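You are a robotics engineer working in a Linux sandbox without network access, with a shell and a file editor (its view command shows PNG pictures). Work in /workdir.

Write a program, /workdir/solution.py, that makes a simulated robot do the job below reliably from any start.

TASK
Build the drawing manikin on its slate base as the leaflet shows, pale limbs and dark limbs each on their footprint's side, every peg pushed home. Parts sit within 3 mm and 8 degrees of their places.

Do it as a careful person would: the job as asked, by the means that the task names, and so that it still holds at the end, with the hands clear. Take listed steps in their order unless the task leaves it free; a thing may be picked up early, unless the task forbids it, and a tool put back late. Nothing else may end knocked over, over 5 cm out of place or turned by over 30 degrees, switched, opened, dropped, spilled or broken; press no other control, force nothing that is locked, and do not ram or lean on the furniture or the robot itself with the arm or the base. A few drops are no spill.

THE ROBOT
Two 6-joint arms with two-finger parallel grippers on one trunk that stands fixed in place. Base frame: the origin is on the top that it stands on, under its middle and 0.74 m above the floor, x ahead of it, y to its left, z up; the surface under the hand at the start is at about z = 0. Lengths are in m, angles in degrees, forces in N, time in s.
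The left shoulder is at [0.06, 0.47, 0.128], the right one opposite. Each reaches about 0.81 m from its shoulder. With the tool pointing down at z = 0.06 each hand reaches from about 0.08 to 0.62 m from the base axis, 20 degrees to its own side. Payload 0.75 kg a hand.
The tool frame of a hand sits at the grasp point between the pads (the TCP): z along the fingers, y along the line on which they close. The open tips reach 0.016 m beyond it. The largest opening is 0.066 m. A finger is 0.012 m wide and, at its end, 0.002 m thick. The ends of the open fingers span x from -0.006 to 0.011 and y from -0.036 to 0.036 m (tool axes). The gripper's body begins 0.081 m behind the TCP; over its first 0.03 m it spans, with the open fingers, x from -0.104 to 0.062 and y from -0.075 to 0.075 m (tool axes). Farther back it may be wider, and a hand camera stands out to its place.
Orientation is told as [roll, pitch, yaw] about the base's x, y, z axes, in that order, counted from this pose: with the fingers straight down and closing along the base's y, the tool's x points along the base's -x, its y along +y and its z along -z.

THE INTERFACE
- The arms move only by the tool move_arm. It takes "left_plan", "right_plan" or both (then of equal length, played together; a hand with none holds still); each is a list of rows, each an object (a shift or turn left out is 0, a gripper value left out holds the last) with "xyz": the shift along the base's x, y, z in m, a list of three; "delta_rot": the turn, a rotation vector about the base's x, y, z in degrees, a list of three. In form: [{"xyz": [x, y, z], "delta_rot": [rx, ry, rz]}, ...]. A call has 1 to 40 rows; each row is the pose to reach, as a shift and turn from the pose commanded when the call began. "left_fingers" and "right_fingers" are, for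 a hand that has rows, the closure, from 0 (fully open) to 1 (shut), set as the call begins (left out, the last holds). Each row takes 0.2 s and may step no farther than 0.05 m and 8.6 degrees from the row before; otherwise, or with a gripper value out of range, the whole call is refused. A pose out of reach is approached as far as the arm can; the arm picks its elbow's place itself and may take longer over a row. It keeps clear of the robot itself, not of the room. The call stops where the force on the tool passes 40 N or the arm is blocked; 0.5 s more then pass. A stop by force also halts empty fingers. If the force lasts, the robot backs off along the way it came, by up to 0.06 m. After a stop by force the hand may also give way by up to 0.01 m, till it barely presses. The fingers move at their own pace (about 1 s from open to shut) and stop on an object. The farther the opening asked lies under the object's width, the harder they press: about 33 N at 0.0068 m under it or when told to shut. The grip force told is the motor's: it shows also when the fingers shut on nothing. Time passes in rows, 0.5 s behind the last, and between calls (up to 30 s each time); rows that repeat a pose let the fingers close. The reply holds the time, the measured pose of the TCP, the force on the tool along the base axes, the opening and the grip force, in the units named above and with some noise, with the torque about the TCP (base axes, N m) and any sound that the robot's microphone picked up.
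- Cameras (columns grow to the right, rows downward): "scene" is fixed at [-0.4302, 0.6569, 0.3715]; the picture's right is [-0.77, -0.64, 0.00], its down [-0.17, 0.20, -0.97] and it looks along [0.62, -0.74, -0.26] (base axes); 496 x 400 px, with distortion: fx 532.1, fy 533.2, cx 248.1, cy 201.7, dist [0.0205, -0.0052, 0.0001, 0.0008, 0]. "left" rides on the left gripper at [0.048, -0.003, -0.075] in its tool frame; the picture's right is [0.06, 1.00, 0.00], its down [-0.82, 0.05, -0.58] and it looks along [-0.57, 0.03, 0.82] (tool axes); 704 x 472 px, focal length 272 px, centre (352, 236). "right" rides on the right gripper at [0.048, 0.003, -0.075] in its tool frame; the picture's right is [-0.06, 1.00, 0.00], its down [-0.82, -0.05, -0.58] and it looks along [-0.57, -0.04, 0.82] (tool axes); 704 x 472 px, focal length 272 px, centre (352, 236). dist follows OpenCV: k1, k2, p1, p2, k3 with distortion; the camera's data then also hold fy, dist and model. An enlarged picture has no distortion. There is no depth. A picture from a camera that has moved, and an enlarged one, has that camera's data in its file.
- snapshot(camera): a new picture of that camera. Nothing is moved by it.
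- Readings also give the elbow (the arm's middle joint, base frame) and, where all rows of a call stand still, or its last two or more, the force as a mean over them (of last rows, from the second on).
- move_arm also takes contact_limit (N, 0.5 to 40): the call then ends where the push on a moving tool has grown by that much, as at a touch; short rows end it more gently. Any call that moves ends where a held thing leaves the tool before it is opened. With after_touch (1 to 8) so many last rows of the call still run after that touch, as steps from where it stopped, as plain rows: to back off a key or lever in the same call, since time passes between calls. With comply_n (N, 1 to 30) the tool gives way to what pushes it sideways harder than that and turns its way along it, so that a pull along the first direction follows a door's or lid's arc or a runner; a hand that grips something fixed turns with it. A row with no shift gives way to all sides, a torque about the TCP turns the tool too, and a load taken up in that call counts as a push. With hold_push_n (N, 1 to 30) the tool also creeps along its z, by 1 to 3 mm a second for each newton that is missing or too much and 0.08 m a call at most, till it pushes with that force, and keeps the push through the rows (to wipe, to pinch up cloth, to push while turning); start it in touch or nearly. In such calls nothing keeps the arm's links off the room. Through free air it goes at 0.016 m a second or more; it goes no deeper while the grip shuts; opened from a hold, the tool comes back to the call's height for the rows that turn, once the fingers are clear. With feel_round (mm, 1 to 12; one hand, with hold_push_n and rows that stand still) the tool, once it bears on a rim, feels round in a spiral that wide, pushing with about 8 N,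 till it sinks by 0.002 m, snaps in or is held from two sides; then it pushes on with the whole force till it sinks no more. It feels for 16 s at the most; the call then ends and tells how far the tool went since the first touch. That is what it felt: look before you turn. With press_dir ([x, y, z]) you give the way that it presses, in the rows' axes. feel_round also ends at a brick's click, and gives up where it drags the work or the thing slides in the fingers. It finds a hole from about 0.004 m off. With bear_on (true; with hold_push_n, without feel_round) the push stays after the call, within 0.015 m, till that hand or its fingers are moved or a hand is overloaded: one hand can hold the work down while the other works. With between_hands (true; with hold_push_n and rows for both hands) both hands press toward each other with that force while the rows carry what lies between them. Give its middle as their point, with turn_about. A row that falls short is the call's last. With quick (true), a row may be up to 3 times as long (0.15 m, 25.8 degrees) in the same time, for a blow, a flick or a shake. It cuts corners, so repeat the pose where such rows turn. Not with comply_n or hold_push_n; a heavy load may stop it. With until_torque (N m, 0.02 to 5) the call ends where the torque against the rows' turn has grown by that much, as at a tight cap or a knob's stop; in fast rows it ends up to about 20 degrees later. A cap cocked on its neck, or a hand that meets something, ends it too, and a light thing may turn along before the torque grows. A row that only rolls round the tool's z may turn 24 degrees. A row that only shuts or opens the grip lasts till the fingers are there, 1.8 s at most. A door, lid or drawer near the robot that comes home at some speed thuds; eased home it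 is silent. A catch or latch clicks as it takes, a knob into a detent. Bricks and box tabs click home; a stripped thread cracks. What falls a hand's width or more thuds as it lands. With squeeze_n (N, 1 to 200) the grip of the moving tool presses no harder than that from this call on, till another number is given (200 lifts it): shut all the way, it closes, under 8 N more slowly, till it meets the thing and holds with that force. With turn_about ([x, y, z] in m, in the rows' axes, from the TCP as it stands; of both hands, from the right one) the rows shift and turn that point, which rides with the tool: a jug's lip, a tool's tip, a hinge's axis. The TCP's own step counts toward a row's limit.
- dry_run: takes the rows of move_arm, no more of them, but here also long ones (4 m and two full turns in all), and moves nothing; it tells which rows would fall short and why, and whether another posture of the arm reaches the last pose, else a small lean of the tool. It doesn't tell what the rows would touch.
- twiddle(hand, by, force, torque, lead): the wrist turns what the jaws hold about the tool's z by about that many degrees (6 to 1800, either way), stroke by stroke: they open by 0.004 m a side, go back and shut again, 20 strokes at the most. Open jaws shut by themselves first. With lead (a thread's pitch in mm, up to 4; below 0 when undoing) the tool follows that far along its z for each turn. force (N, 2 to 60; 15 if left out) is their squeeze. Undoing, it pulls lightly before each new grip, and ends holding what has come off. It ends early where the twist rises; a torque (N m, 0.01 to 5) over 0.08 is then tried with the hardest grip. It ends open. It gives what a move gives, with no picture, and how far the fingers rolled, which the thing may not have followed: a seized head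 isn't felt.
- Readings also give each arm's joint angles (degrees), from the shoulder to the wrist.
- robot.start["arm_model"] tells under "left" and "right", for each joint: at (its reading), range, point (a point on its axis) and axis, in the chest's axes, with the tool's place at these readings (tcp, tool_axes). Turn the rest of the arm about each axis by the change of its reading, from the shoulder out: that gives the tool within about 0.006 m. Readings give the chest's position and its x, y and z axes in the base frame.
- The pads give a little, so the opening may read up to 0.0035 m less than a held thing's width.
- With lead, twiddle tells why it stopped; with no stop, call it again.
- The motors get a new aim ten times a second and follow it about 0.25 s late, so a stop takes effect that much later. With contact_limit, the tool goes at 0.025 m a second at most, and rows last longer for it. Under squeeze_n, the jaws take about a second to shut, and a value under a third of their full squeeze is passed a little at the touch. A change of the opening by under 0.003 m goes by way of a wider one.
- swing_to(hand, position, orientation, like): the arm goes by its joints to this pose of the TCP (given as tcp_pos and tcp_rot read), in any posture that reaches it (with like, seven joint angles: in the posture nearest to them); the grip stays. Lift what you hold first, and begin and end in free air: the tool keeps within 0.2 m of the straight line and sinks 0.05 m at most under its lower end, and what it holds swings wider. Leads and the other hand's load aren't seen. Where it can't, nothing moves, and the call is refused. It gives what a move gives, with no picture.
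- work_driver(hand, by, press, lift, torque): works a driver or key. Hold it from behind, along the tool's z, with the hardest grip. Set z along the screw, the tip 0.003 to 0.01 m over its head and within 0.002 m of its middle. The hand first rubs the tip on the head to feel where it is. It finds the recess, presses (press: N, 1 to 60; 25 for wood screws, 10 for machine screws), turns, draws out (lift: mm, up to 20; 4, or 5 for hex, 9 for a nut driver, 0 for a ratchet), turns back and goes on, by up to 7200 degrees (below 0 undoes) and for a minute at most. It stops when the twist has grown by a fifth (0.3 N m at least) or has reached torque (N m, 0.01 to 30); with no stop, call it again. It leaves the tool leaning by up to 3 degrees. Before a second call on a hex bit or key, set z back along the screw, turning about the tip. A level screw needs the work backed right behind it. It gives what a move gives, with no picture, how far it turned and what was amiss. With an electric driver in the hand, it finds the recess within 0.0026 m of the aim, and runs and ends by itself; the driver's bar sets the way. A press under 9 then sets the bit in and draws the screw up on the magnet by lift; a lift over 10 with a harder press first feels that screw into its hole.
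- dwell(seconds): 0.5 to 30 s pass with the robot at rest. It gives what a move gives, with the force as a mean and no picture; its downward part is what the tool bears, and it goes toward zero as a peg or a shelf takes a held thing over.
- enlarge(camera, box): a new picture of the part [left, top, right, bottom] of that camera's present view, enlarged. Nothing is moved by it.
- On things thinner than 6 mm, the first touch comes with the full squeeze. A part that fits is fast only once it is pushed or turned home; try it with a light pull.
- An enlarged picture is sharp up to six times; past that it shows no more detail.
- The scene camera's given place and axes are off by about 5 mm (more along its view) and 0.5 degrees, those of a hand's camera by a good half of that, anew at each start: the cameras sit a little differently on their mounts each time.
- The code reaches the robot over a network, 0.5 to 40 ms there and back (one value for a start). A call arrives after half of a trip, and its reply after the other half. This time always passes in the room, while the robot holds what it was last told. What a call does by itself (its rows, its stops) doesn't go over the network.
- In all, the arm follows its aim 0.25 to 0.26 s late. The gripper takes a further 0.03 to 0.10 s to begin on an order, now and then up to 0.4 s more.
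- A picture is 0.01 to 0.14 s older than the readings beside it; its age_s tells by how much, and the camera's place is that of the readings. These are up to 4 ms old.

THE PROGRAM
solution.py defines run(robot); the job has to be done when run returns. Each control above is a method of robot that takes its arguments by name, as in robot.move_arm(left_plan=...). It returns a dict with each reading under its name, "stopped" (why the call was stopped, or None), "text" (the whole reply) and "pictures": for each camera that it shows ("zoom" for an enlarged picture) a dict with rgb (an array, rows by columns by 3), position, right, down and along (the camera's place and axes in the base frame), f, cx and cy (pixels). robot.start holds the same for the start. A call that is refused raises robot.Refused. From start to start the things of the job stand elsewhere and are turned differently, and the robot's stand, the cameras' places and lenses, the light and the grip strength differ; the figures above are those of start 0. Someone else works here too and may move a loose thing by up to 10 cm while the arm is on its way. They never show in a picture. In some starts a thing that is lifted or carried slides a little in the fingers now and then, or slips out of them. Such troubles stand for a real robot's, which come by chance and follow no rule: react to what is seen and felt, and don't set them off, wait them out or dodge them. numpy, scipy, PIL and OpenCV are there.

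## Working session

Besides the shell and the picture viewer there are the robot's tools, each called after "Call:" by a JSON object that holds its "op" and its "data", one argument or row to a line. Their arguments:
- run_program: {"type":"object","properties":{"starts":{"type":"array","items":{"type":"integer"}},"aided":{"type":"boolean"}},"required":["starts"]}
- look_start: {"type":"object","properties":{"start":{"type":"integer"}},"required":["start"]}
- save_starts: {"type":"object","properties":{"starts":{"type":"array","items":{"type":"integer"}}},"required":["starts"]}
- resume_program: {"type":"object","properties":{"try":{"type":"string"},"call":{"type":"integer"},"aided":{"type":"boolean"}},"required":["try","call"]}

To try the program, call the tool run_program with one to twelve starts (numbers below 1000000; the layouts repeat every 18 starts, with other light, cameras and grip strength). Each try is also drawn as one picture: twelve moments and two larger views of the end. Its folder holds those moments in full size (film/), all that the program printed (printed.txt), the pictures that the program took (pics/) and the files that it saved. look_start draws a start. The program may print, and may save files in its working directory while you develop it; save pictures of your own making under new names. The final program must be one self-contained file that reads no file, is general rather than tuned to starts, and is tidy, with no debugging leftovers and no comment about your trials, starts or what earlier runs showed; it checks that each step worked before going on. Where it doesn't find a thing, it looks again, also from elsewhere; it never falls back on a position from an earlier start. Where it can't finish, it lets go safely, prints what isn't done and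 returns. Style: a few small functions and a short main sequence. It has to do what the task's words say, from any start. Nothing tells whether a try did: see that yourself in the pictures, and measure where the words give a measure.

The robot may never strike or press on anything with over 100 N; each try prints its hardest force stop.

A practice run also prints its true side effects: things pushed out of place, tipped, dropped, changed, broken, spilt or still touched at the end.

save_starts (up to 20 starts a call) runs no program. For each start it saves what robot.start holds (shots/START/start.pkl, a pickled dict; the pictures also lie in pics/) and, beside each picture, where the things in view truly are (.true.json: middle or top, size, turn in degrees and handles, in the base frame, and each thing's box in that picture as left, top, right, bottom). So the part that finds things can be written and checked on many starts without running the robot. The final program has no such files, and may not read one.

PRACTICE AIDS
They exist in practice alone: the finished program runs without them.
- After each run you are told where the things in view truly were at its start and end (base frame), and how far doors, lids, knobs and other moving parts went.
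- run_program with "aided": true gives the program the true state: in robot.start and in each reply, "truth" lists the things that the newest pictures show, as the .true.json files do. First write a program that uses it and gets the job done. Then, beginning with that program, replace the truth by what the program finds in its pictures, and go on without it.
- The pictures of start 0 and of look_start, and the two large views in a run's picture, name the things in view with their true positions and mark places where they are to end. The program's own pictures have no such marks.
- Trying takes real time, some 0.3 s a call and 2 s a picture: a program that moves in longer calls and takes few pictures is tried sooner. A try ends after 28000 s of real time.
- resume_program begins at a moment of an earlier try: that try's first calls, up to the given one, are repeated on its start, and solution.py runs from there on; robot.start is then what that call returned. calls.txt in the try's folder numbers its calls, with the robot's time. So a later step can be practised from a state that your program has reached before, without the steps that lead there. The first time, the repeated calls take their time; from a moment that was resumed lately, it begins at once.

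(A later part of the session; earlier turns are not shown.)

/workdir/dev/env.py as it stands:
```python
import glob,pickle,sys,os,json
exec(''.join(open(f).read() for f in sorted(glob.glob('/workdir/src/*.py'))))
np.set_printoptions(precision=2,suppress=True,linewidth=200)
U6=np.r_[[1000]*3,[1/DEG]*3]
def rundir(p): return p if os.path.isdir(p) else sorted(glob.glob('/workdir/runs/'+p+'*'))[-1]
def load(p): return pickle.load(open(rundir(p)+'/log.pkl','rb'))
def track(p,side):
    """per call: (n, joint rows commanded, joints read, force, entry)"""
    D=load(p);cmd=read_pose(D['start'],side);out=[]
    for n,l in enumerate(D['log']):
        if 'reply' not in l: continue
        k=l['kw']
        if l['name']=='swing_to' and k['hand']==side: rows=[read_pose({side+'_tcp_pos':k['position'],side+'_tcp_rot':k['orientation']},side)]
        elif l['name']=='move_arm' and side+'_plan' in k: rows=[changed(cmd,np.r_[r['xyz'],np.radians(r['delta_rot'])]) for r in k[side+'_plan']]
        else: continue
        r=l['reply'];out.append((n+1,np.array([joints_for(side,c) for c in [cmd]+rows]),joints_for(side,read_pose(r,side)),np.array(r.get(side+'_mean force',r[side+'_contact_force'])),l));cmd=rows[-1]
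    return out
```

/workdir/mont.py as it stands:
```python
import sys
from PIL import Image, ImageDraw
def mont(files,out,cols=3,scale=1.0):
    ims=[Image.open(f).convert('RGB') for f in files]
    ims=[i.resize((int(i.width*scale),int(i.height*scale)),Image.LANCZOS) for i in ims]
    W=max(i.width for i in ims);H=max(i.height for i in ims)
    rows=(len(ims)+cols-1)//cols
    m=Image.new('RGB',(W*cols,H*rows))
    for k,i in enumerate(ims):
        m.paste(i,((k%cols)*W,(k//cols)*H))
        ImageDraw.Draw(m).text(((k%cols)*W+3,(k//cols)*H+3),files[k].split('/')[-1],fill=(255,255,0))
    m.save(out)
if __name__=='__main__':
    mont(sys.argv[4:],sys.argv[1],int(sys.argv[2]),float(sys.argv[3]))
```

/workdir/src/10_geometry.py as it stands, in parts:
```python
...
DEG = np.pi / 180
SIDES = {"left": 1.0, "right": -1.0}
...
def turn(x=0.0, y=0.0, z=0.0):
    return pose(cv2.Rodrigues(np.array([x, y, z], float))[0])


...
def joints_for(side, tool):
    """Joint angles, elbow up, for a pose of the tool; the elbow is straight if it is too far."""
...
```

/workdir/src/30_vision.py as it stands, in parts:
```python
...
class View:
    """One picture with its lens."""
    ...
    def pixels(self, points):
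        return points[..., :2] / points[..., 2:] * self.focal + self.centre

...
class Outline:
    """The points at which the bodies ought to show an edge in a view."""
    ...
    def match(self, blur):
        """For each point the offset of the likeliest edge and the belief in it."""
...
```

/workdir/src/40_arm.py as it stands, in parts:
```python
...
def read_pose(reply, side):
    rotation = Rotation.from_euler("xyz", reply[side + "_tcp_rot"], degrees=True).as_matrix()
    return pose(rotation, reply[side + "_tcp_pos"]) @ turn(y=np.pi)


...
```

Call:
{"op": "run_program", "data": {
  "starts": [18,20,22,23,25,26,28,31],
  "aided": true
}}

```text
start 18: the program ran to its end; ended at 26 s after 25 calls; force stops 0; side effects: none; picture: runs/015_start18/film.png
truly, at the start (base frame, m): manikin base middle [0.185, -0.041, 0.015], turned -71.0 degrees; pale manikin upper arm middle [0.122, 0.189, 0.022], turned 100.0 degrees; pale manikin forearm middle [0.188, 0.126, 0.042], turned -80.0 degrees; pale manikin hand middle [0.068, 0.178, 0.028], turned -80.0 degrees; dark manikin forearm middle [0.152, -0.196, 0.042], turned -91.0 degrees; dark manikin hand middle [0.041, -0.266, 0.028], turned 89.0 degrees; manikin pelvis middle [0.214, 0.272, 0.039], turned -80.0 degrees; pale manikin foot middle [0.069, 0.11, 0.027], turned -80.0 degrees; pale manikin shin middle [0.192, 0.192, 0.051], turned -80.0 degrees; pale manikin thigh middle [0.251, 0.141, 0.053], turned -80.0 degrees; dark manikin foot middle [0.032, -0.199, 0.027], turned -91.0 degrees; dark manikin shin middle [0.166, -0.261, 0.051], turned -91.0 degrees; dark manikin thigh middle [0.217, -0.201, 0.053], turned -91.0 degrees; manikin chest middle [0.2, -0.336, 0.045],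 turned -1.0 degrees; manikin neck middle [0.055, 0.25, 0.023], turned -80.0 degrees; manikin head middle [0.04, -0.339, 0.031], turned -91.0 degrees
truly, at the end (base frame, m): manikin base middle [0.185, -0.041, 0.015], turned -71.0 degrees; pale manikin upper arm middle [0.122, 0.189, 0.022], turned 100.0 degrees; pale manikin forearm middle [0.188, 0.126, 0.042], turned -80.0 degrees; pale manikin hand middle [0.068, 0.178, 0.028], turned -80.0 degrees; dark manikin upper arm middle [0.096, -0.269, 0.022], turned -91.0 degrees; dark manikin forearm middle [0.152, -0.196, 0.042], turned -91.0 degrees; dark manikin hand middle [0.041, -0.266, 0.028], turned 89.0 degrees; manikin pelvis middle [0.214, 0.272, 0.039], turned -80.0 degrees; pale manikin foot middle [0.069, 0.11, 0.027], turned -80.0 degrees; pale manikin shin middle [0.192, 0.192, 0.051], turned -80.0 degrees; pale manikin thigh middle [0.251, 0.141, 0.053], turned -80.0 degrees; dark manikin foot middle [0.032, -0.199, 0.027], turned -91.0 degrees; dark manikin shin middle [0.166, -0.261, 0.051], turned -91.0 degrees; dark manikin thigh middle [0.217, -0.201, 0.053], turned -91.0 degrees; manikin chest middle [0.2, -0.336, 0.045], turned -1.0 degrees; manikin neck middle [0.055, 0.25, 0.023], turned -80.0 degrees

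start 20: the program ran to its end; ended at 26 s after 25 calls; force stops 0; side effects: none; picture: runs/015_start20/film.png
truly, at the start (base frame, m): manikin base middle [0.158, -0.058, 0.015], turned -89.0 degrees; pale manikin upper arm middle [0.127, 0.187, 0.022], turned 99.0 degrees; pale manikin forearm middle [0.192, 0.122, 0.042], turned -81.0 degrees; pale manikin hand middle [0.073, 0.176, 0.028], turned -81.0 degrees; dark manikin upper arm middle [0.119, -0.273, 0.022], turned -94.0 degrees; dark manikin forearm middle [0.179, -0.204, 0.042], turned -94.0 degrees; dark manikin hand middle [0.064, -0.267, 0.028], turned 86.0 degrees; manikin pelvis middle [0.22, 0.268, 0.039], turned -81.0 degrees; pale manikin foot middle [0.073, 0.109, 0.027], turned -81.0 degrees; pale manikin shin middle [0.197, 0.189, 0.051], turned -81.0 degrees; pale manikin thigh middle [0.256, 0.137, 0.053], turned -81.0 degrees; dark manikin foot middle [0.059, -0.199, 0.027], turned -94.0 degrees; dark manikin shin middle [0.189, -0.27, 0.051], turned -94.0 degrees; dark manikin thigh middle [0.244, -0.214, 0.053], turned -94.0 degrees; manikin chest middle [0.218, -0.347, 0.045], turned -4.0 degrees; manikin neck middle [0.062, 0.249, 0.023], turned -81.0 degrees
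truly, at the end (base frame, m): manikin base middle [0.158, -0.058, 0.015], turned -89.0 degrees; pale manikin upper arm middle [0.127, 0.187, 0.022], turned 99.0 degrees; pale manikin forearm middle [0.192, 0.122, 0.042], turned -81.0 degrees; pale manikin hand middle [0.073, 0.176, 0.028], turned -81.0 degrees; dark manikin upper arm middle [0.119, -0.273, 0.022], turned -94.0 degrees; dark manikin forearm middle [0.179, -0.204, 0.042], turned -94.0 degrees; dark manikin hand middle [0.064, -0.267, 0.028], turned 86.0 degrees; manikin pelvis middle [0.22, 0.268, 0.039], turned -81.0 degrees; pale manikin foot middle [0.073, 0.109, 0.027], turned -81.0 degrees; pale manikin shin middle [0.197, 0.189, 0.051], turned -81.0 degrees; pale manikin thigh middle [0.256, 0.137, 0.053], turned -81.0 degrees; dark manikin foot middle [0.059, -0.199, 0.027], turned -94.0 degrees; dark manikin shin middle [0.189, -0.27, 0.051], turned -94.0 degrees; dark manikin thigh middle [0.244, -0.214, 0.053], turned -94.0 degrees; manikin chest middle [0.218, -0.347, 0.045], turned -4.0 degrees; manikin neck middle [0.062, 0.249, 0.023], turned -81.0 degrees

start 22: the program ran to its end; ended at 27 s after 25 calls; force stops 0; side effects: none; picture: runs/015_start22/film.png
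truly, at the start (base frame, m): manikin base middle [0.17, 0.041, 0.015], turned -73.0 degrees; pale manikin upper arm middle [0.1, 0.257, 0.022], turned 89.0 degrees; pale manikin forearm middle [0.153, 0.182, 0.042], turned -91.0 degrees; pale manikin hand middle [0.045, 0.257, 0.028], turned -91.0 degrees; dark manikin upper arm middle [0.148, -0.207, 0.022], turned -83.0 degrees; dark manikin forearm middle [0.193, -0.127, 0.042], turned -83.0 degrees; dark manikin hand middle [0.093, -0.213, 0.028], turned 97.0 degrees; manikin pelvis middle [0.207, 0.321, 0.039], turned -91.0 degrees; pale manikin foot middle [0.033, 0.19, 0.027], turned -91.0 degrees; pale manikin shin middle [0.17, 0.246, 0.051], turned -91.0 degrees; pale manikin thigh middle [0.218, 0.185, 0.053], turned -91.0 degrees; dark manikin foot middle [0.075, -0.147, 0.027], turned -83.0 degrees; dark manikin shin middle [0.216, -0.19, 0.051], turned -83.0 degrees; dark manikin thigh middle [0.258, -0.124, 0.053], turned -83.0 degrees; manikin neck middle [0.047, 0.33, 0.023], turned -91.0 degrees; manikin head middle [0.102, -0.285, 0.031], turned -83.0 degrees
truly, at the end (base frame, m): manikin base middle [0.17, 0.041, 0.015], turned -73.0 degrees; pale manikin upper arm middle [0.1, 0.257, 0.022], turned 89.0 degrees; pale manikin forearm middle [0.153, 0.182, 0.042], turned -91.0 degrees; pale manikin hand middle [0.045, 0.257, 0.028], turned -91.0 degrees; dark manikin upper arm middle [0.148, -0.207, 0.022], turned -83.0 degrees; dark manikin forearm middle [0.193, -0.127, 0.042], turned -83.0 degrees; dark manikin hand middle [0.093, -0.213, 0.028], turned 97.0 degrees; manikin pelvis middle [0.207, 0.321, 0.039], turned -91.0 degrees; pale manikin foot middle [0.033, 0.19, 0.027],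 turned -91.0 degrees; pale manikin shin middle [0.17, 0.246, 0.051], turned -91.0 degrees; pale manikin thigh middle [0.218, 0.185, 0.053], turned -91.0 degrees; dark manikin foot middle [0.075, -0.147, 0.027], turned -83.0 degrees; dark manikin shin middle [0.216, -0.19, 0.051], turned -83.0 degrees; dark manikin thigh middle [0.258, -0.124, 0.053], turned -83.0 degrees; manikin chest middle [0.26, -0.26, 0.045], turned 7.0 degrees; manikin neck middle [0.047, 0.33, 0.023], turned -91.0 degrees

start 23: the program ran to its end; ended at 28 s after 25 calls; force stops 0; side effects: none; picture: runs/015_start23/film.png
truly, at the start (base frame, m): manikin base middle [0.18, 0.04, 0.015], turned -102.0 degrees; pale manikin upper arm middle [0.09, 0.264, 0.022], turned 95.0 degrees; pale manikin forearm middle [0.151, 0.195, 0.042], turned -85.0 degrees; pale manikin hand middle [0.035, 0.258, 0.028], turned -85.0 degrees; dark manikin forearm middle [0.196, -0.112, 0.042], turned -83.0 degrees; dark manikin hand middle [0.095, -0.197, 0.028], turned 97.0 degrees; manikin pelvis middle [0.189, 0.339, 0.039], turned -85.0 degrees; pale manikin foot middle [0.031, 0.19, 0.027], turned -85.0 degrees; pale manikin shin middle [0.16, 0.261, 0.051], turned -85.0 degrees; pale manikin thigh middle [0.215, 0.205, 0.053], turned -85.0 degrees; dark manikin foot middle [0.077, -0.132, 0.027], turned -83.0 degrees; dark manikin shin middle [0.218, -0.175, 0.051], turned -83.0 degrees; dark manikin thigh middle [0.261, -0.11, 0.053], turned -83.0 degrees; manikin chest middle [0.262, -0.246, 0.045], turned 7.0 degrees; manikin neck middle [0.029, 0.331, 0.023], turned -85.0 degrees; manikin head middle [0.103, -0.269, 0.031], turned -83.0 degrees
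truly, at the end (base frame, m): manikin base middle [0.18, 0.04, 0.015], turned -102.0 degrees; pale manikin upper arm middle [0.09, 0.264, 0.022], turned 95.0 degrees; pale manikin forearm middle [0.151, 0.195, 0.042], turned -85.0 degrees; pale manikin hand middle [0.035, 0.258, 0.028], turned -85.0 degrees; dark manikin upper arm middle [0.15, -0.192, 0.022], turned -83.0 degrees; dark manikin forearm middle [0.196, -0.112, 0.042], turned -83.0 degrees; dark manikin hand middle [0.095, -0.197, 0.028], turned 97.0 degrees; manikin pelvis middle [0.189, 0.339, 0.039], turned -85.0 degrees; pale manikin foot middle [0.031, 0.19, 0.027], turned -85.0 degrees; pale manikin shin middle [0.16, 0.261, 0.051], turned -85.0 degrees; pale manikin thigh middle [0.215, 0.205, 0.053], turned -85.0 degrees; dark manikin foot middle [0.077, -0.132, 0.027], turned -83.0 degrees; dark manikin shin middle [0.218, -0.175, 0.051], turned -83.0 degrees; dark manikin thigh middle [0.261, -0.11, 0.053], turned -83.0 degrees; manikin chest middle [0.262, -0.246, 0.045], turned 7.0 degrees; manikin neck middle [0.029, 0.331, 0.023], turned -85.0 degrees

start 25: the program ran to its end; ended at 27 s after 25 calls; force stops 0; side effects: none; picture: runs/015_start25/film.png
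truly, at the start (base frame, m): manikin base middle [0.169, 0.004, 0.015], turned -108.0 degrees; pale manikin upper arm middle [0.123, 0.245, 0.022], turned 102.0 degrees; pale manikin hand middle [0.069, 0.232, 0.028], turned -78.0 degrees; dark manikin upper arm middle [0.122, -0.222, 0.022], turned -87.0 degrees; dark manikin forearm middle [0.173, -0.146, 0.042], turned -87.0 degrees; dark manikin hand middle [0.067, -0.224, 0.028], turned 93.0 degrees; manikin pelvis middle [0.212, 0.331, 0.039], turned -78.0 degrees; pale manikin foot middle [0.073, 0.164, 0.027], turned -78.0 degrees; pale manikin shin middle [0.193, 0.25, 0.051], turned -78.0 degrees; pale manikin thigh middle [0.254, 0.201, 0.053], turned -78.0 degrees; dark manikin foot middle [0.054, -0.157, 0.027], turned -87.0 degrees; dark manikin shin middle [0.192, -0.21, 0.051], turned -87.0 degrees; dark manikin thigh middle [0.239, -0.147, 0.053], turned -87.0 degrees; manikin chest middle [0.231, -0.283, 0.045], turned 3.0 degrees; manikin neck middle [0.055, 0.304, 0.023], turned -78.0 degrees; manikin head middle [0.071, -0.297, 0.031], turned -87.0 degrees
truly, at the end (base frame, m): manikin base middle [0.169, 0.004, 0.015], turned -108.0 degrees; pale manikin upper arm middle [0.123, 0.245, 0.022], turned 102.0 degrees; pale manikin forearm middle [0.191, 0.183, 0.042], turned -78.0 degrees; pale manikin hand middle [0.069, 0.232, 0.028], turned -78.0 degrees; dark manikin upper arm middle [0.122, -0.222, 0.022], turned -87.0 degrees; dark manikin forearm middle [0.173, -0.146, 0.042], turned -87.0 degrees; dark manikin hand middle [0.067, -0.224, 0.028], turned 93.0 degrees; manikin pelvis middle [0.212, 0.331, 0.039], turned -78.0 degrees; pale manikin foot middle [0.073, 0.164, 0.027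], turned -78.0 degrees; pale manikin shin middle [0.193, 0.25, 0.051], turned -78.0 degrees; pale manikin thigh middle [0.254, 0.201, 0.053], turned -78.0 degrees; dark manikin foot middle [0.054, -0.157, 0.027], turned -87.0 degrees; dark manikin shin middle [0.192, -0.21, 0.051], turned -87.0 degrees; dark manikin thigh middle [0.239, -0.147, 0.053], turned -87.0 degrees; manikin chest middle [0.231, -0.283, 0.045], turned 3.0 degrees; manikin neck middle [0.055, 0.304, 0.023], turned -78.0 degrees

start 26: the program ran to its end; ended at 26 s after 25 calls; force stops 0; side effects: none; picture: runs/015_start26/film.png
truly, at the start (base frame, m): manikin base middle [0.176, 0.009, 0.015], turned -107.0 degrees; pale manikin upper arm middle [0.11, 0.235, 0.022], turned 96.0 degrees; pale manikin forearm middle [0.172, 0.167, 0.042], turned -84.0 degrees; pale manikin hand middle [0.056, 0.228, 0.028], turned -84.0 degrees; dark manikin upper arm middle [0.131, -0.204, 0.022], turned -95.0 degrees; dark manikin forearm middle [0.192, -0.135, 0.042], turned -95.0 degrees; dark manikin hand middle [0.076, -0.198, 0.028], turned 85.0 degrees; manikin pelvis middle [0.208, 0.311, 0.039], turned -84.0 degrees; pale manikin foot middle [0.052, 0.16, 0.027], turned -84.0 degrees; pale manikin thigh middle [0.237, 0.179, 0.053], turned -84.0 degrees; dark manikin foot middle [0.072, -0.13, 0.027], turned -95.0 degrees; dark manikin shin middle [0.202, -0.201, 0.051], turned -95.0 degrees; dark manikin thigh middle [0.256, -0.145, 0.053], turned -95.0 degrees; manikin chest middle [0.23, -0.279, 0.045], turned -5.0 degrees; manikin neck middle [0.048, 0.3, 0.023], turned -84.0 degrees; manikin head middle [0.07, -0.27, 0.031], turned -95.0 degrees
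truly, at the end (base frame, m): manikin base middle [0.176, 0.009, 0.015], turned -107.0 degrees; pale manikin upper arm middle [0.11, 0.235, 0.022], turned 96.0 degrees; pale manikin forearm middle [0.172, 0.167, 0.042], turned -84.0 degrees; pale manikin hand middle [0.056, 0.228, 0.028], turned -84.0 degrees; dark manikin upper arm middle [0.131, -0.204, 0.022], turned -95.0 degrees; dark manikin forearm middle [0.192, -0.135, 0.042], turned -95.0 degrees; dark manikin hand middle [0.076, -0.198, 0.028], turned 85.0 degrees; manikin pelvis middle [0.208, 0.311, 0.039], turned -84.0 degrees; pale manikin foot middle [0.052, 0.16, 0.027], turned -84.0 degrees; pale manikin shin middle [0.181, 0.233, 0.051], turned -84.0 degrees; pale manikin thigh middle [0.237, 0.179, 0.053], turned -84.0 degrees; dark manikin foot middle [0.072, -0.13, 0.027], turned -95.0 degrees; dark manikin shin middle [0.202, -0.201, 0.051], turned -95.0 degrees; dark manikin thigh middle [0.256, -0.145, 0.053], turned -95.0 degrees; manikin chest middle [0.23, -0.279, 0.045], turned -5.0 degrees; manikin neck middle [0.048, 0.3, 0.023], turned -84.0 degrees

start 28: the program ran to its end; ended at 27 s after 25 calls; force stops 0; side effects: none; picture: runs/015_start28/film.png
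truly, at the start (base frame, m): manikin base middle [0.162, -0.059, 0.015], turned -102.0 degrees; pale manikin upper arm middle [0.137, 0.212, 0.022], turned 81.0 degrees; pale manikin forearm middle [0.18, 0.131, 0.042], turned -99.0 degrees; pale manikin hand middle [0.083, 0.219, 0.028], turned -99.0 degrees; dark manikin upper arm middle [0.128, -0.281, 0.022], turned -95.0 degrees; dark manikin forearm middle [0.189, -0.212, 0.042], turned -95.0 degrees; manikin pelvis middle [0.251, 0.261, 0.039], turned -99.0 degrees; pale manikin foot middle [0.062, 0.155, 0.027], turned -99.0 degrees; pale manikin shin middle [0.205, 0.193, 0.051], turned -99.0 degrees; pale manikin thigh middle [0.245, 0.125, 0.053], turned -99.0 degrees; dark manikin foot middle [0.069, -0.207, 0.027], turned -95.0 degrees; dark manikin shin middle [0.198, -0.278, 0.051], turned -95.0 degrees; dark manikin thigh middle [0.253, -0.223, 0.053], turned -95.0 degrees; manikin chest middle [0.227, -0.356, 0.045], turned -5.0 degrees; manikin neck middle [0.094, 0.291, 0.023], turned -99.0 degrees; red painting shirt middle [0.312, -0.587, 0.022], its own corners (two of the hem, then the upper outer ends) [[0.292, -0.629, 0.001], [0.326, -0.594, 0.022], [0.245, -0.671, 0.003], [0.386, -0.619, 0.001]], the middle of its top edge [0.234, -0.487, 0.004], 24% lying open
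truly, at the end (base frame, m): manikin base middle [0.162, -0.059, 0.015], turned -102.0 degrees; pale manikin upper arm middle [0.137, 0.212, 0.022], turned 81.0 degrees; pale manikin forearm middle [0.18, 0.131, 0.042], turned -99.0 degrees; pale manikin hand middle [0.083, 0.219, 0.028], turned -99.0 degrees; dark manikin upper arm middle [0.128, -0.281, 0.022], turned -95.0 degrees; dark manikin forearm middle [0.189, -0.212, 0.042], turned -95.0 degrees; dark manikin hand middle [0.073, -0.274, 0.028], turned 85.0 degrees; manikin pelvis middle [0.251, 0.261, 0.039], turned -99.0 degrees; pale manikin foot middle [0.062, 0.155, 0.027], turned -99.0 degrees; pale manikin shin middle [0.205, 0.193, 0.051], turned -99.0 degrees; pale manikin thigh middle [0.245, 0.125, 0.053], turned -99.0 degrees; dark manikin foot middle [0.069, -0.207, 0.027], turned -95.0 degrees; dark manikin shin middle [0.198, -0.278, 0.051], turned -95.0 degrees; dark manikin thigh middle [0.253, -0.223, 0.053], turned -95.0 degrees; manikin chest middle [0.227, -0.356, 0.045], turned -5.0 degrees; manikin neck middle [0.094, 0.291, 0.023], turned -99.0 degrees

start 31: the program ran to its end; ended at 26 s after 25 calls; force stops 0; side effects: none; picture: runs/015_start31/film.png
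truly, at the start (base frame, m): manikin base middle [0.158, -0.014, 0.015], turned -71.0 degrees; pale manikin upper arm middle [0.141, 0.25, 0.022], turned 91.0 degrees; pale manikin forearm middle [0.197, 0.177, 0.042], turned -89.0 degrees; pale manikin hand middle [0.086, 0.247, 0.028], turned -89.0 degrees; dark manikin upper arm middle [0.093, -0.253, 0.022], turned -85.0 degrees; dark manikin forearm middle [0.141, -0.175, 0.042], turned -85.0 degrees; dark manikin hand middle [0.038, -0.256, 0.028], turned 95.0 degrees; manikin pelvis middle [0.245, 0.317, 0.039], turned -89.0 degrees; pale manikin foot middle [0.077, 0.18, 0.027], turned -89.0 degrees; pale manikin shin middle [0.211, 0.242, 0.051], turned -89.0 degrees; pale manikin thigh middle [0.262, 0.182, 0.053], turned -89.0 degrees; dark manikin foot middle [0.022, -0.19, 0.027], turned -85.0 degrees; dark manikin shin middle [0.162, -0.239, 0.051], turned -85.0 degrees; dark manikin thigh middle [0.206, -0.175, 0.053], turned -85.0 degrees; manikin chest middle [0.203, -0.31, 0.045], turned 5.0 degrees; manikin neck middle [0.085, 0.32, 0.023], turned -89.0 degrees
truly, at the end (base frame, m): manikin base middle [0.158, -0.014, 0.015], turned -71.0 degrees; pale manikin upper arm middle [0.141, 0.25, 0.022], turned 91.0 degrees; pale manikin forearm middle [0.197, 0.177, 0.042], turned -89.0 degrees; pale manikin hand middle [0.086, 0.247, 0.028], turned -89.0 degrees; dark manikin upper arm middle [0.093, -0.253, 0.022], turned -85.0 degrees; dark manikin forearm middle [0.141, -0.175, 0.042], turned -85.0 degrees; dark manikin hand middle [0.038, -0.256, 0.028], turned 95.0 degrees; manikin pelvis middle [0.245, 0.317, 0.039], turned -89.0 degrees; pale manikin foot middle [0.077, 0.18, 0.027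], turned -89.0 degrees; pale manikin shin middle [0.211, 0.242, 0.051], turned -89.0 degrees; pale manikin thigh middle [0.262, 0.182, 0.053], turned -89.0 degrees; dark manikin foot middle [0.022, -0.19, 0.027], turned -85.0 degrees; dark manikin shin middle [0.162, -0.239, 0.051], turned -85.0 degrees; dark manikin thigh middle [0.206, -0.175, 0.053], turned -85.0 degrees; manikin chest middle [0.203, -0.31, 0.045], turned 5.0 degrees; manikin neck middle [0.085, 0.32, 0.023], turned -89.0 degrees
```

```bash
cd /workdir; cat runs/015_start18/dbg.txt; rm -f /tmp/a.png; python3 mont.py /tmp/a.png 4 0.55 $(ls runs/015_start18/pics/0[0-9][0-9]_left.png | tail -6) $(ls runs/015_start18/pics/*_right.png | sed -n '2p;4p') $(for s in 20 22 23 25; do ls runs/015_start$s/pics/*_left.png | sed -n 2p; done) $(for s in 25 26 28 31; do ls runs/015_start$s/pics/*_right.png | sed -n 4p; done)
```

```text
[1] [-72.18  -1.39  83.79  -0.68  92.65   7.76] [-0.9  -0.1   1.   -0.33  0.14 -0.22]
[3] [-75.89  -1.76  84.45   0.59 105.29   4.23] [ 0.6   0.3   1.9  -0.38 -0.17  0.09]
[5] [-67.5  -23.17 105.39   0.36 105.77   2.57] [-1.2   2.    1.4  -0.28 -0.1   0.  ]
[7] [-74.   -14.41  97.59  -4.86  98.18 -74.64] [-0.1  -0.2  -0.1   0.1  -0.1  -0.21]
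[9] [-55.61 -14.82  97.97  -4.18  99.65 -56.21] [ 0.7   0.7   0.2  -0.2  -0.2  -0.08]
[11] [-54.29 -38.25 121.56  -5.19  85.87  25.59] [-0.1   0.1   0.5  -0.21  0.06 -0.12]
[13] [72.18 -1.39 83.79  0.68 92.65 -7.76] [-1.    0.8  -0.6   0.12  0.08  0.31]
[15] [ 75.89  -1.76  84.45  -0.59 105.29  -4.23] [ 1.6   0.6   0.6   0.23 -0.44 -0.15]
[17] [ 67.5  -23.17 105.39  -0.36 105.77  -2.57] [-0.9   0.1   0.1   0.57  0.11  0.26]
[19] [ 74.   -14.41  97.59   4.86  98.18  74.64] [-0.4   0.6  -0.1  -0.1   0.    0.01]
[21] [ 55.61 -14.82  97.97   4.18  99.65  56.21] [ 2.3  -0.4  -0.4  -0.1  -0.2  -0.09]
[23] [ 54.29 -38.25 121.56   5.19  85.87 -25.59] [ 0.1   0.    0.1   0.05 -0.31 -0.06]
[25] real 29.35 cpu 1.10
```

View /tmp/a.png

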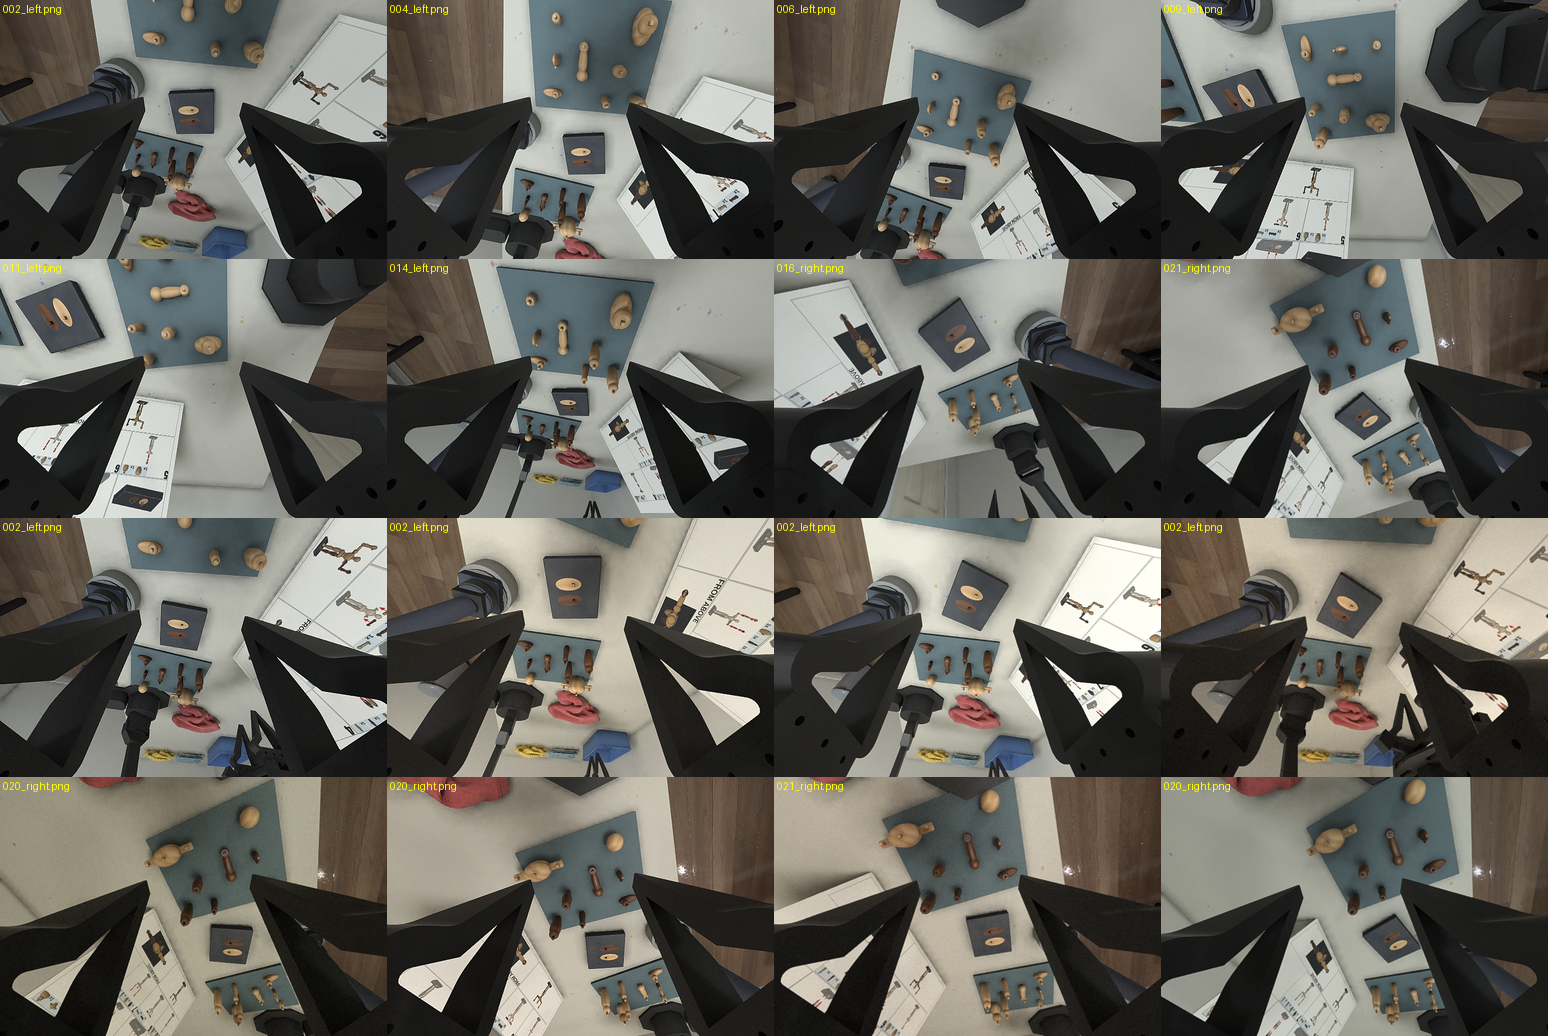

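```bash
cd /workdir
cat >> dev/env.py <<'E'
def pictures(p):
    """call number -> picture dict (with rgb, camera, last reading), and the merged truth"""
    run=rundir(p);D=load(p);files=[f for f in sorted(glob.glob(run+'/pics/*.png'),key=lambda f:int(os.path.basename(f).split('_')[0])) if not os.path.basename(f).startswith('000')]
    out={};last=D['start'];truth={t['name']:t for t in last.get('truth',[])};k=0
    for n,l in enumerate(D['log']):
        r=l.get('reply')
        if not r: continue
        if 'left_tcp_pos' in r: last=r
        truth.update({t['name']:t for t in r.get('truth',[])})
        if r['pics']: out[n+1]=dict(list(r['pics'].values())[0],file=files[k],cam=l['kw'].get('camera'),last=last,truth=dict(truth));k+=1
    return out,truth,D
def view_of(c):
    v=View(dict(c,rgb=cv2.imread(c['file'])[:,:,::-1]))
    if c['cam'] in SIDES: v.joints=joints_for(c['cam'],read_pose(c['last'],c['cam']));v.width=c['last'][c['cam']+'_width']
    return v
def show(ims,cols,sc=1):
    ims=[cv2.resize(np.clip(i,0,255).astype('u1'),None,fx=sc,fy=sc,interpolation=cv2.INTER_AREA) for i in ims];ims=[i if i.ndim==3 else np.dstack([i]*3) for i in ims]
    while len(ims)%cols: ims.append(ims[0]*0)
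    cv2.imwrite('/tmp/a.png',np.vstack([np.hstack(ims[i:i+cols]) for i in range(0,len(ims),cols)])[:,:,::-1])
def overlay(view,bodies,r=1):
    im=np.clip(view.image,0,255).astype('u1').copy();o=Outline(view,bodies);b=o.match(1.2)[1]
    for p,w in zip(view.pixels(o.points),b): cv2.circle(im,(int(round(p[0])),int(round(p[1]))),r,(0,255,0) if w>0.35 else (255,0,0),-1)
    return im
def truepose(t,pieces):
    V=np.vstack([c for c,_ in pieces]);mid=(V.min(0)+V.max(0))/2;T=turn(z=t['yaw']*DEG);T[:3,3]=np.array(t['centre'])-T[:3,:3]@mid;T[2,3]=t['foot_top_z'][0];return T
if os.path.exists('/tmp/a.png'): os.remove('/tmp/a.png')
E
cat > /tmp/t.py <<'E'
exec(open('/workdir/dev/env.py').read())
ims=[]
for s,k in((18,2),(22,2),(23,18),(25,2),(25,18),(31,18)):
    P,_,_=pictures('015_start%d'%s);v=view_of(P[k]);im=v.image
    l=np.log(im+6);b=l.mean(2);m=(b>np.percentile(b,75))&(im.max(2)<250);w=np.median(l[m],0);print(s,k,np.exp(w))
    l=l-w;warm=l[...,0]-l[...,2];red=l[...,0]-l[...,1]
    wood=(warm>0.2)&(red>0.25*warm)&(red<0.85*warm)
    ims+=[im[:330,150:550],np.clip(128+warm*160,0,255)[:330,150:550],(wood[...,None]*np.dstack([255+0*red,np.clip((0.8-red/np.maximum(warm,.01))*600,0,255),0*red]))[:330,150:550]]
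show(ims,6,0.75)
E
python3 /tmp/t.py
```

```text
18 2 [183.91 186.8  181.48]
22 2 [220.28 214.3  198.63]
23 18 [189.6  191.82 179.85]
25 2 [206.39 196.7  177.37]
25 18 [170.87 165.11 143.89]
31 18 [168.86 170.42 159.13]
```

View /tmp/a.png

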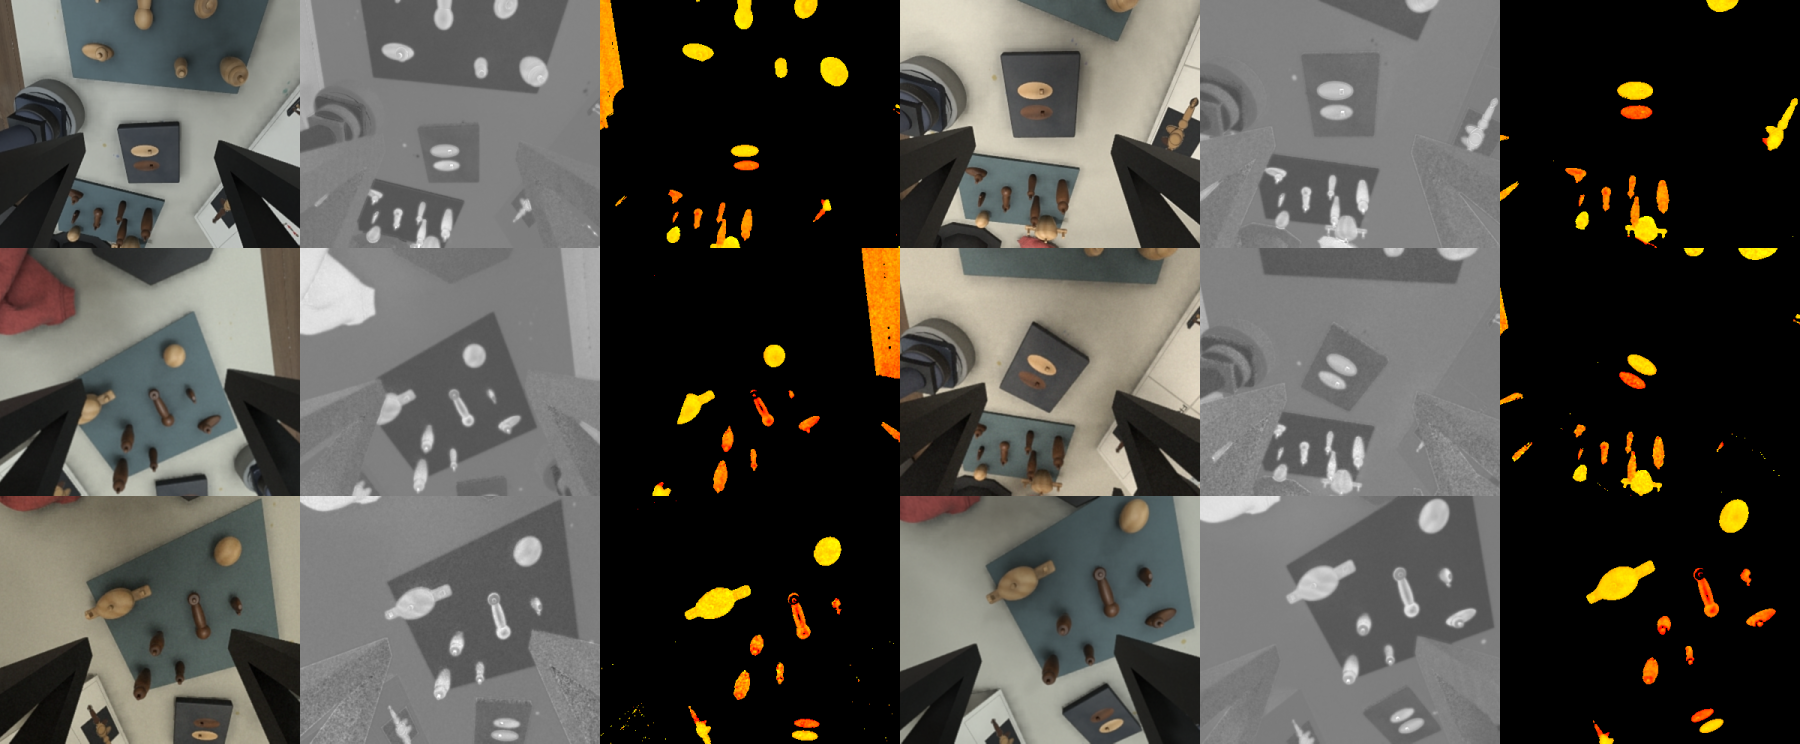

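```bash
cd /workdir && cat > /tmp/t.py <<'E'
exec(open('/workdir/dev/env.py').read())
for r in sorted(glob.glob('runs/015*')):
    P,T,D=pictures(r)
    print(r[-2:],len([k for k in T if 'manikin' in k]),[(k,t.get('centre'),t.get('size'),t.get('yaw')) for k,t in T.items() if 'manikin' not in k or 'leaf' in k][:4])
import pickle
for r in sorted(glob.glob('runs/00*')):
    if not os.path.exists(r+'/log.pkl'): continue
    L=pickle.load(open(r+'/log.pkl','rb'))
    x=[l['reply']['text'] for l in L if l['name']=='dry_run']
    for t in sorted(set(x),key=len)[:1]+sorted(set(x),key=len)[-2:]: print(r,repr(t))
E
python3 /tmp/t.py; cat dev/rect.py | head -30
```

```text
18 17 []
20 16 []
22 17 []
23 17 []
25 17 []
26 17 []
28 17 [('red painting shirt', [0.312, -0.587, 0.022], None, None)]
31 16 []
runs/004_start9 'left hand would fall short: row 1 (row 1: the arm is stretched; short by 0.116 m and 0.0 degrees; no clear posture reaches the last pose from here)'
runs/004_start9 'left hand would fall short: row 1 (row 1: the arm is stretched; short by 0.116 m and 0.0 degrees; no clear posture reaches the last pose from here)'
import sys;sys.path.insert(0,'dev')
from kin import *;from data import *
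def rect(c,t,W=80,H=100,s=6):
    C=np.array(c['position']);P=np.array(t['centre']);P[2]=t['foot_top_z'][0]
    d=P-C;d[2]=0;d/=np.linalg.norm(d);e=np.array([d[1],-d[0],0])
    a,b=np.meshgrid((np.arange(W*s)/s-W/2)/1000,(H-20-np.arange(H*s)/s)/1000)
    X=P+a[...,None]*e+b[...,None]*np.array([0,0,1.])
    uv,_=proj(c,X.reshape(-1,3));uv=uv.reshape(H*s,W*s,2).astype('f4')
    im=cv2.remap(c['rgb'],uv[...,0],uv[...,1],cv2.INTER_CUBIC)
    im=(255*(im/255.)**0.7).astype('u1')
    for y in range(0,H,10):
        for x in range(0,W,10): cv2.drawMarker(im,(x*s,y*s),(0,255,255),0,5)
        cv2.putText(im,str(H-20-y),(2,y*s+4),0,0.4,(255,255,0))
    cv2.putText(im,'az %.0f el %.0f'%(np.degrees(np.arctan2(d[1],d[0]))-t['yaw'],np.degrees(np.arctan2(C[2]-P[2],np.linalg.norm((P-C)[:2])))),(40,14),0,0.5,(255,255,0))
    return im
r2,t2=load('runs/007_start2');r4,t4=load('runs/007_start4');r8,t8=load('runs/007_start8')
add_head(t4);add_head(t8)
def g(r,t,n,**k): return rect(min(r,key=lambda c:np.linalg.norm(proj(c,t[n]['centre'])[0][0]-[248,200])),t[n],**k)
a=np.hstack([g(r8,t8,'dark manikin shin',W=40,H=120),g(r4,t4,'dark manikin thigh',W=60,H=120),g(r2,t2,'pale manikin forearm',W=40,H=120),g(r4,t4,'manikin chest',W=120,H=120),g(r4,t4,'manikin head',W=60,H=120)])
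b=np.hstack([g(r2,t2,'manikin pelvis',W=80,H=90),g(r2,t2,'pale manikin foot',W=60,H=90),g(r2,t2,'pale manikin upper arm',W=80,H=90),g(r2,t2,'manikin neck',W=40,H=90),g(r4,t4,'dark manikin foot',W=60,H=90)])
cv2.imwrite('/tmp/a.png',np.vstack([a,b])[:,:,::-1])
ims=[cv2.imread(f'runs/006_start9/pics/{k:03d}_zoom.png')[::-1,::-1] for k in (33,37,32,22,50,21)]
cv2.imwrite('/tmp/b.png',cv2.resize(np.vstack([np.hstack(ims[:3]),np.hstack(ims[3:])]),None,fx=.85,fy=.85,interpolation=cv2.INTER_AREA))
```

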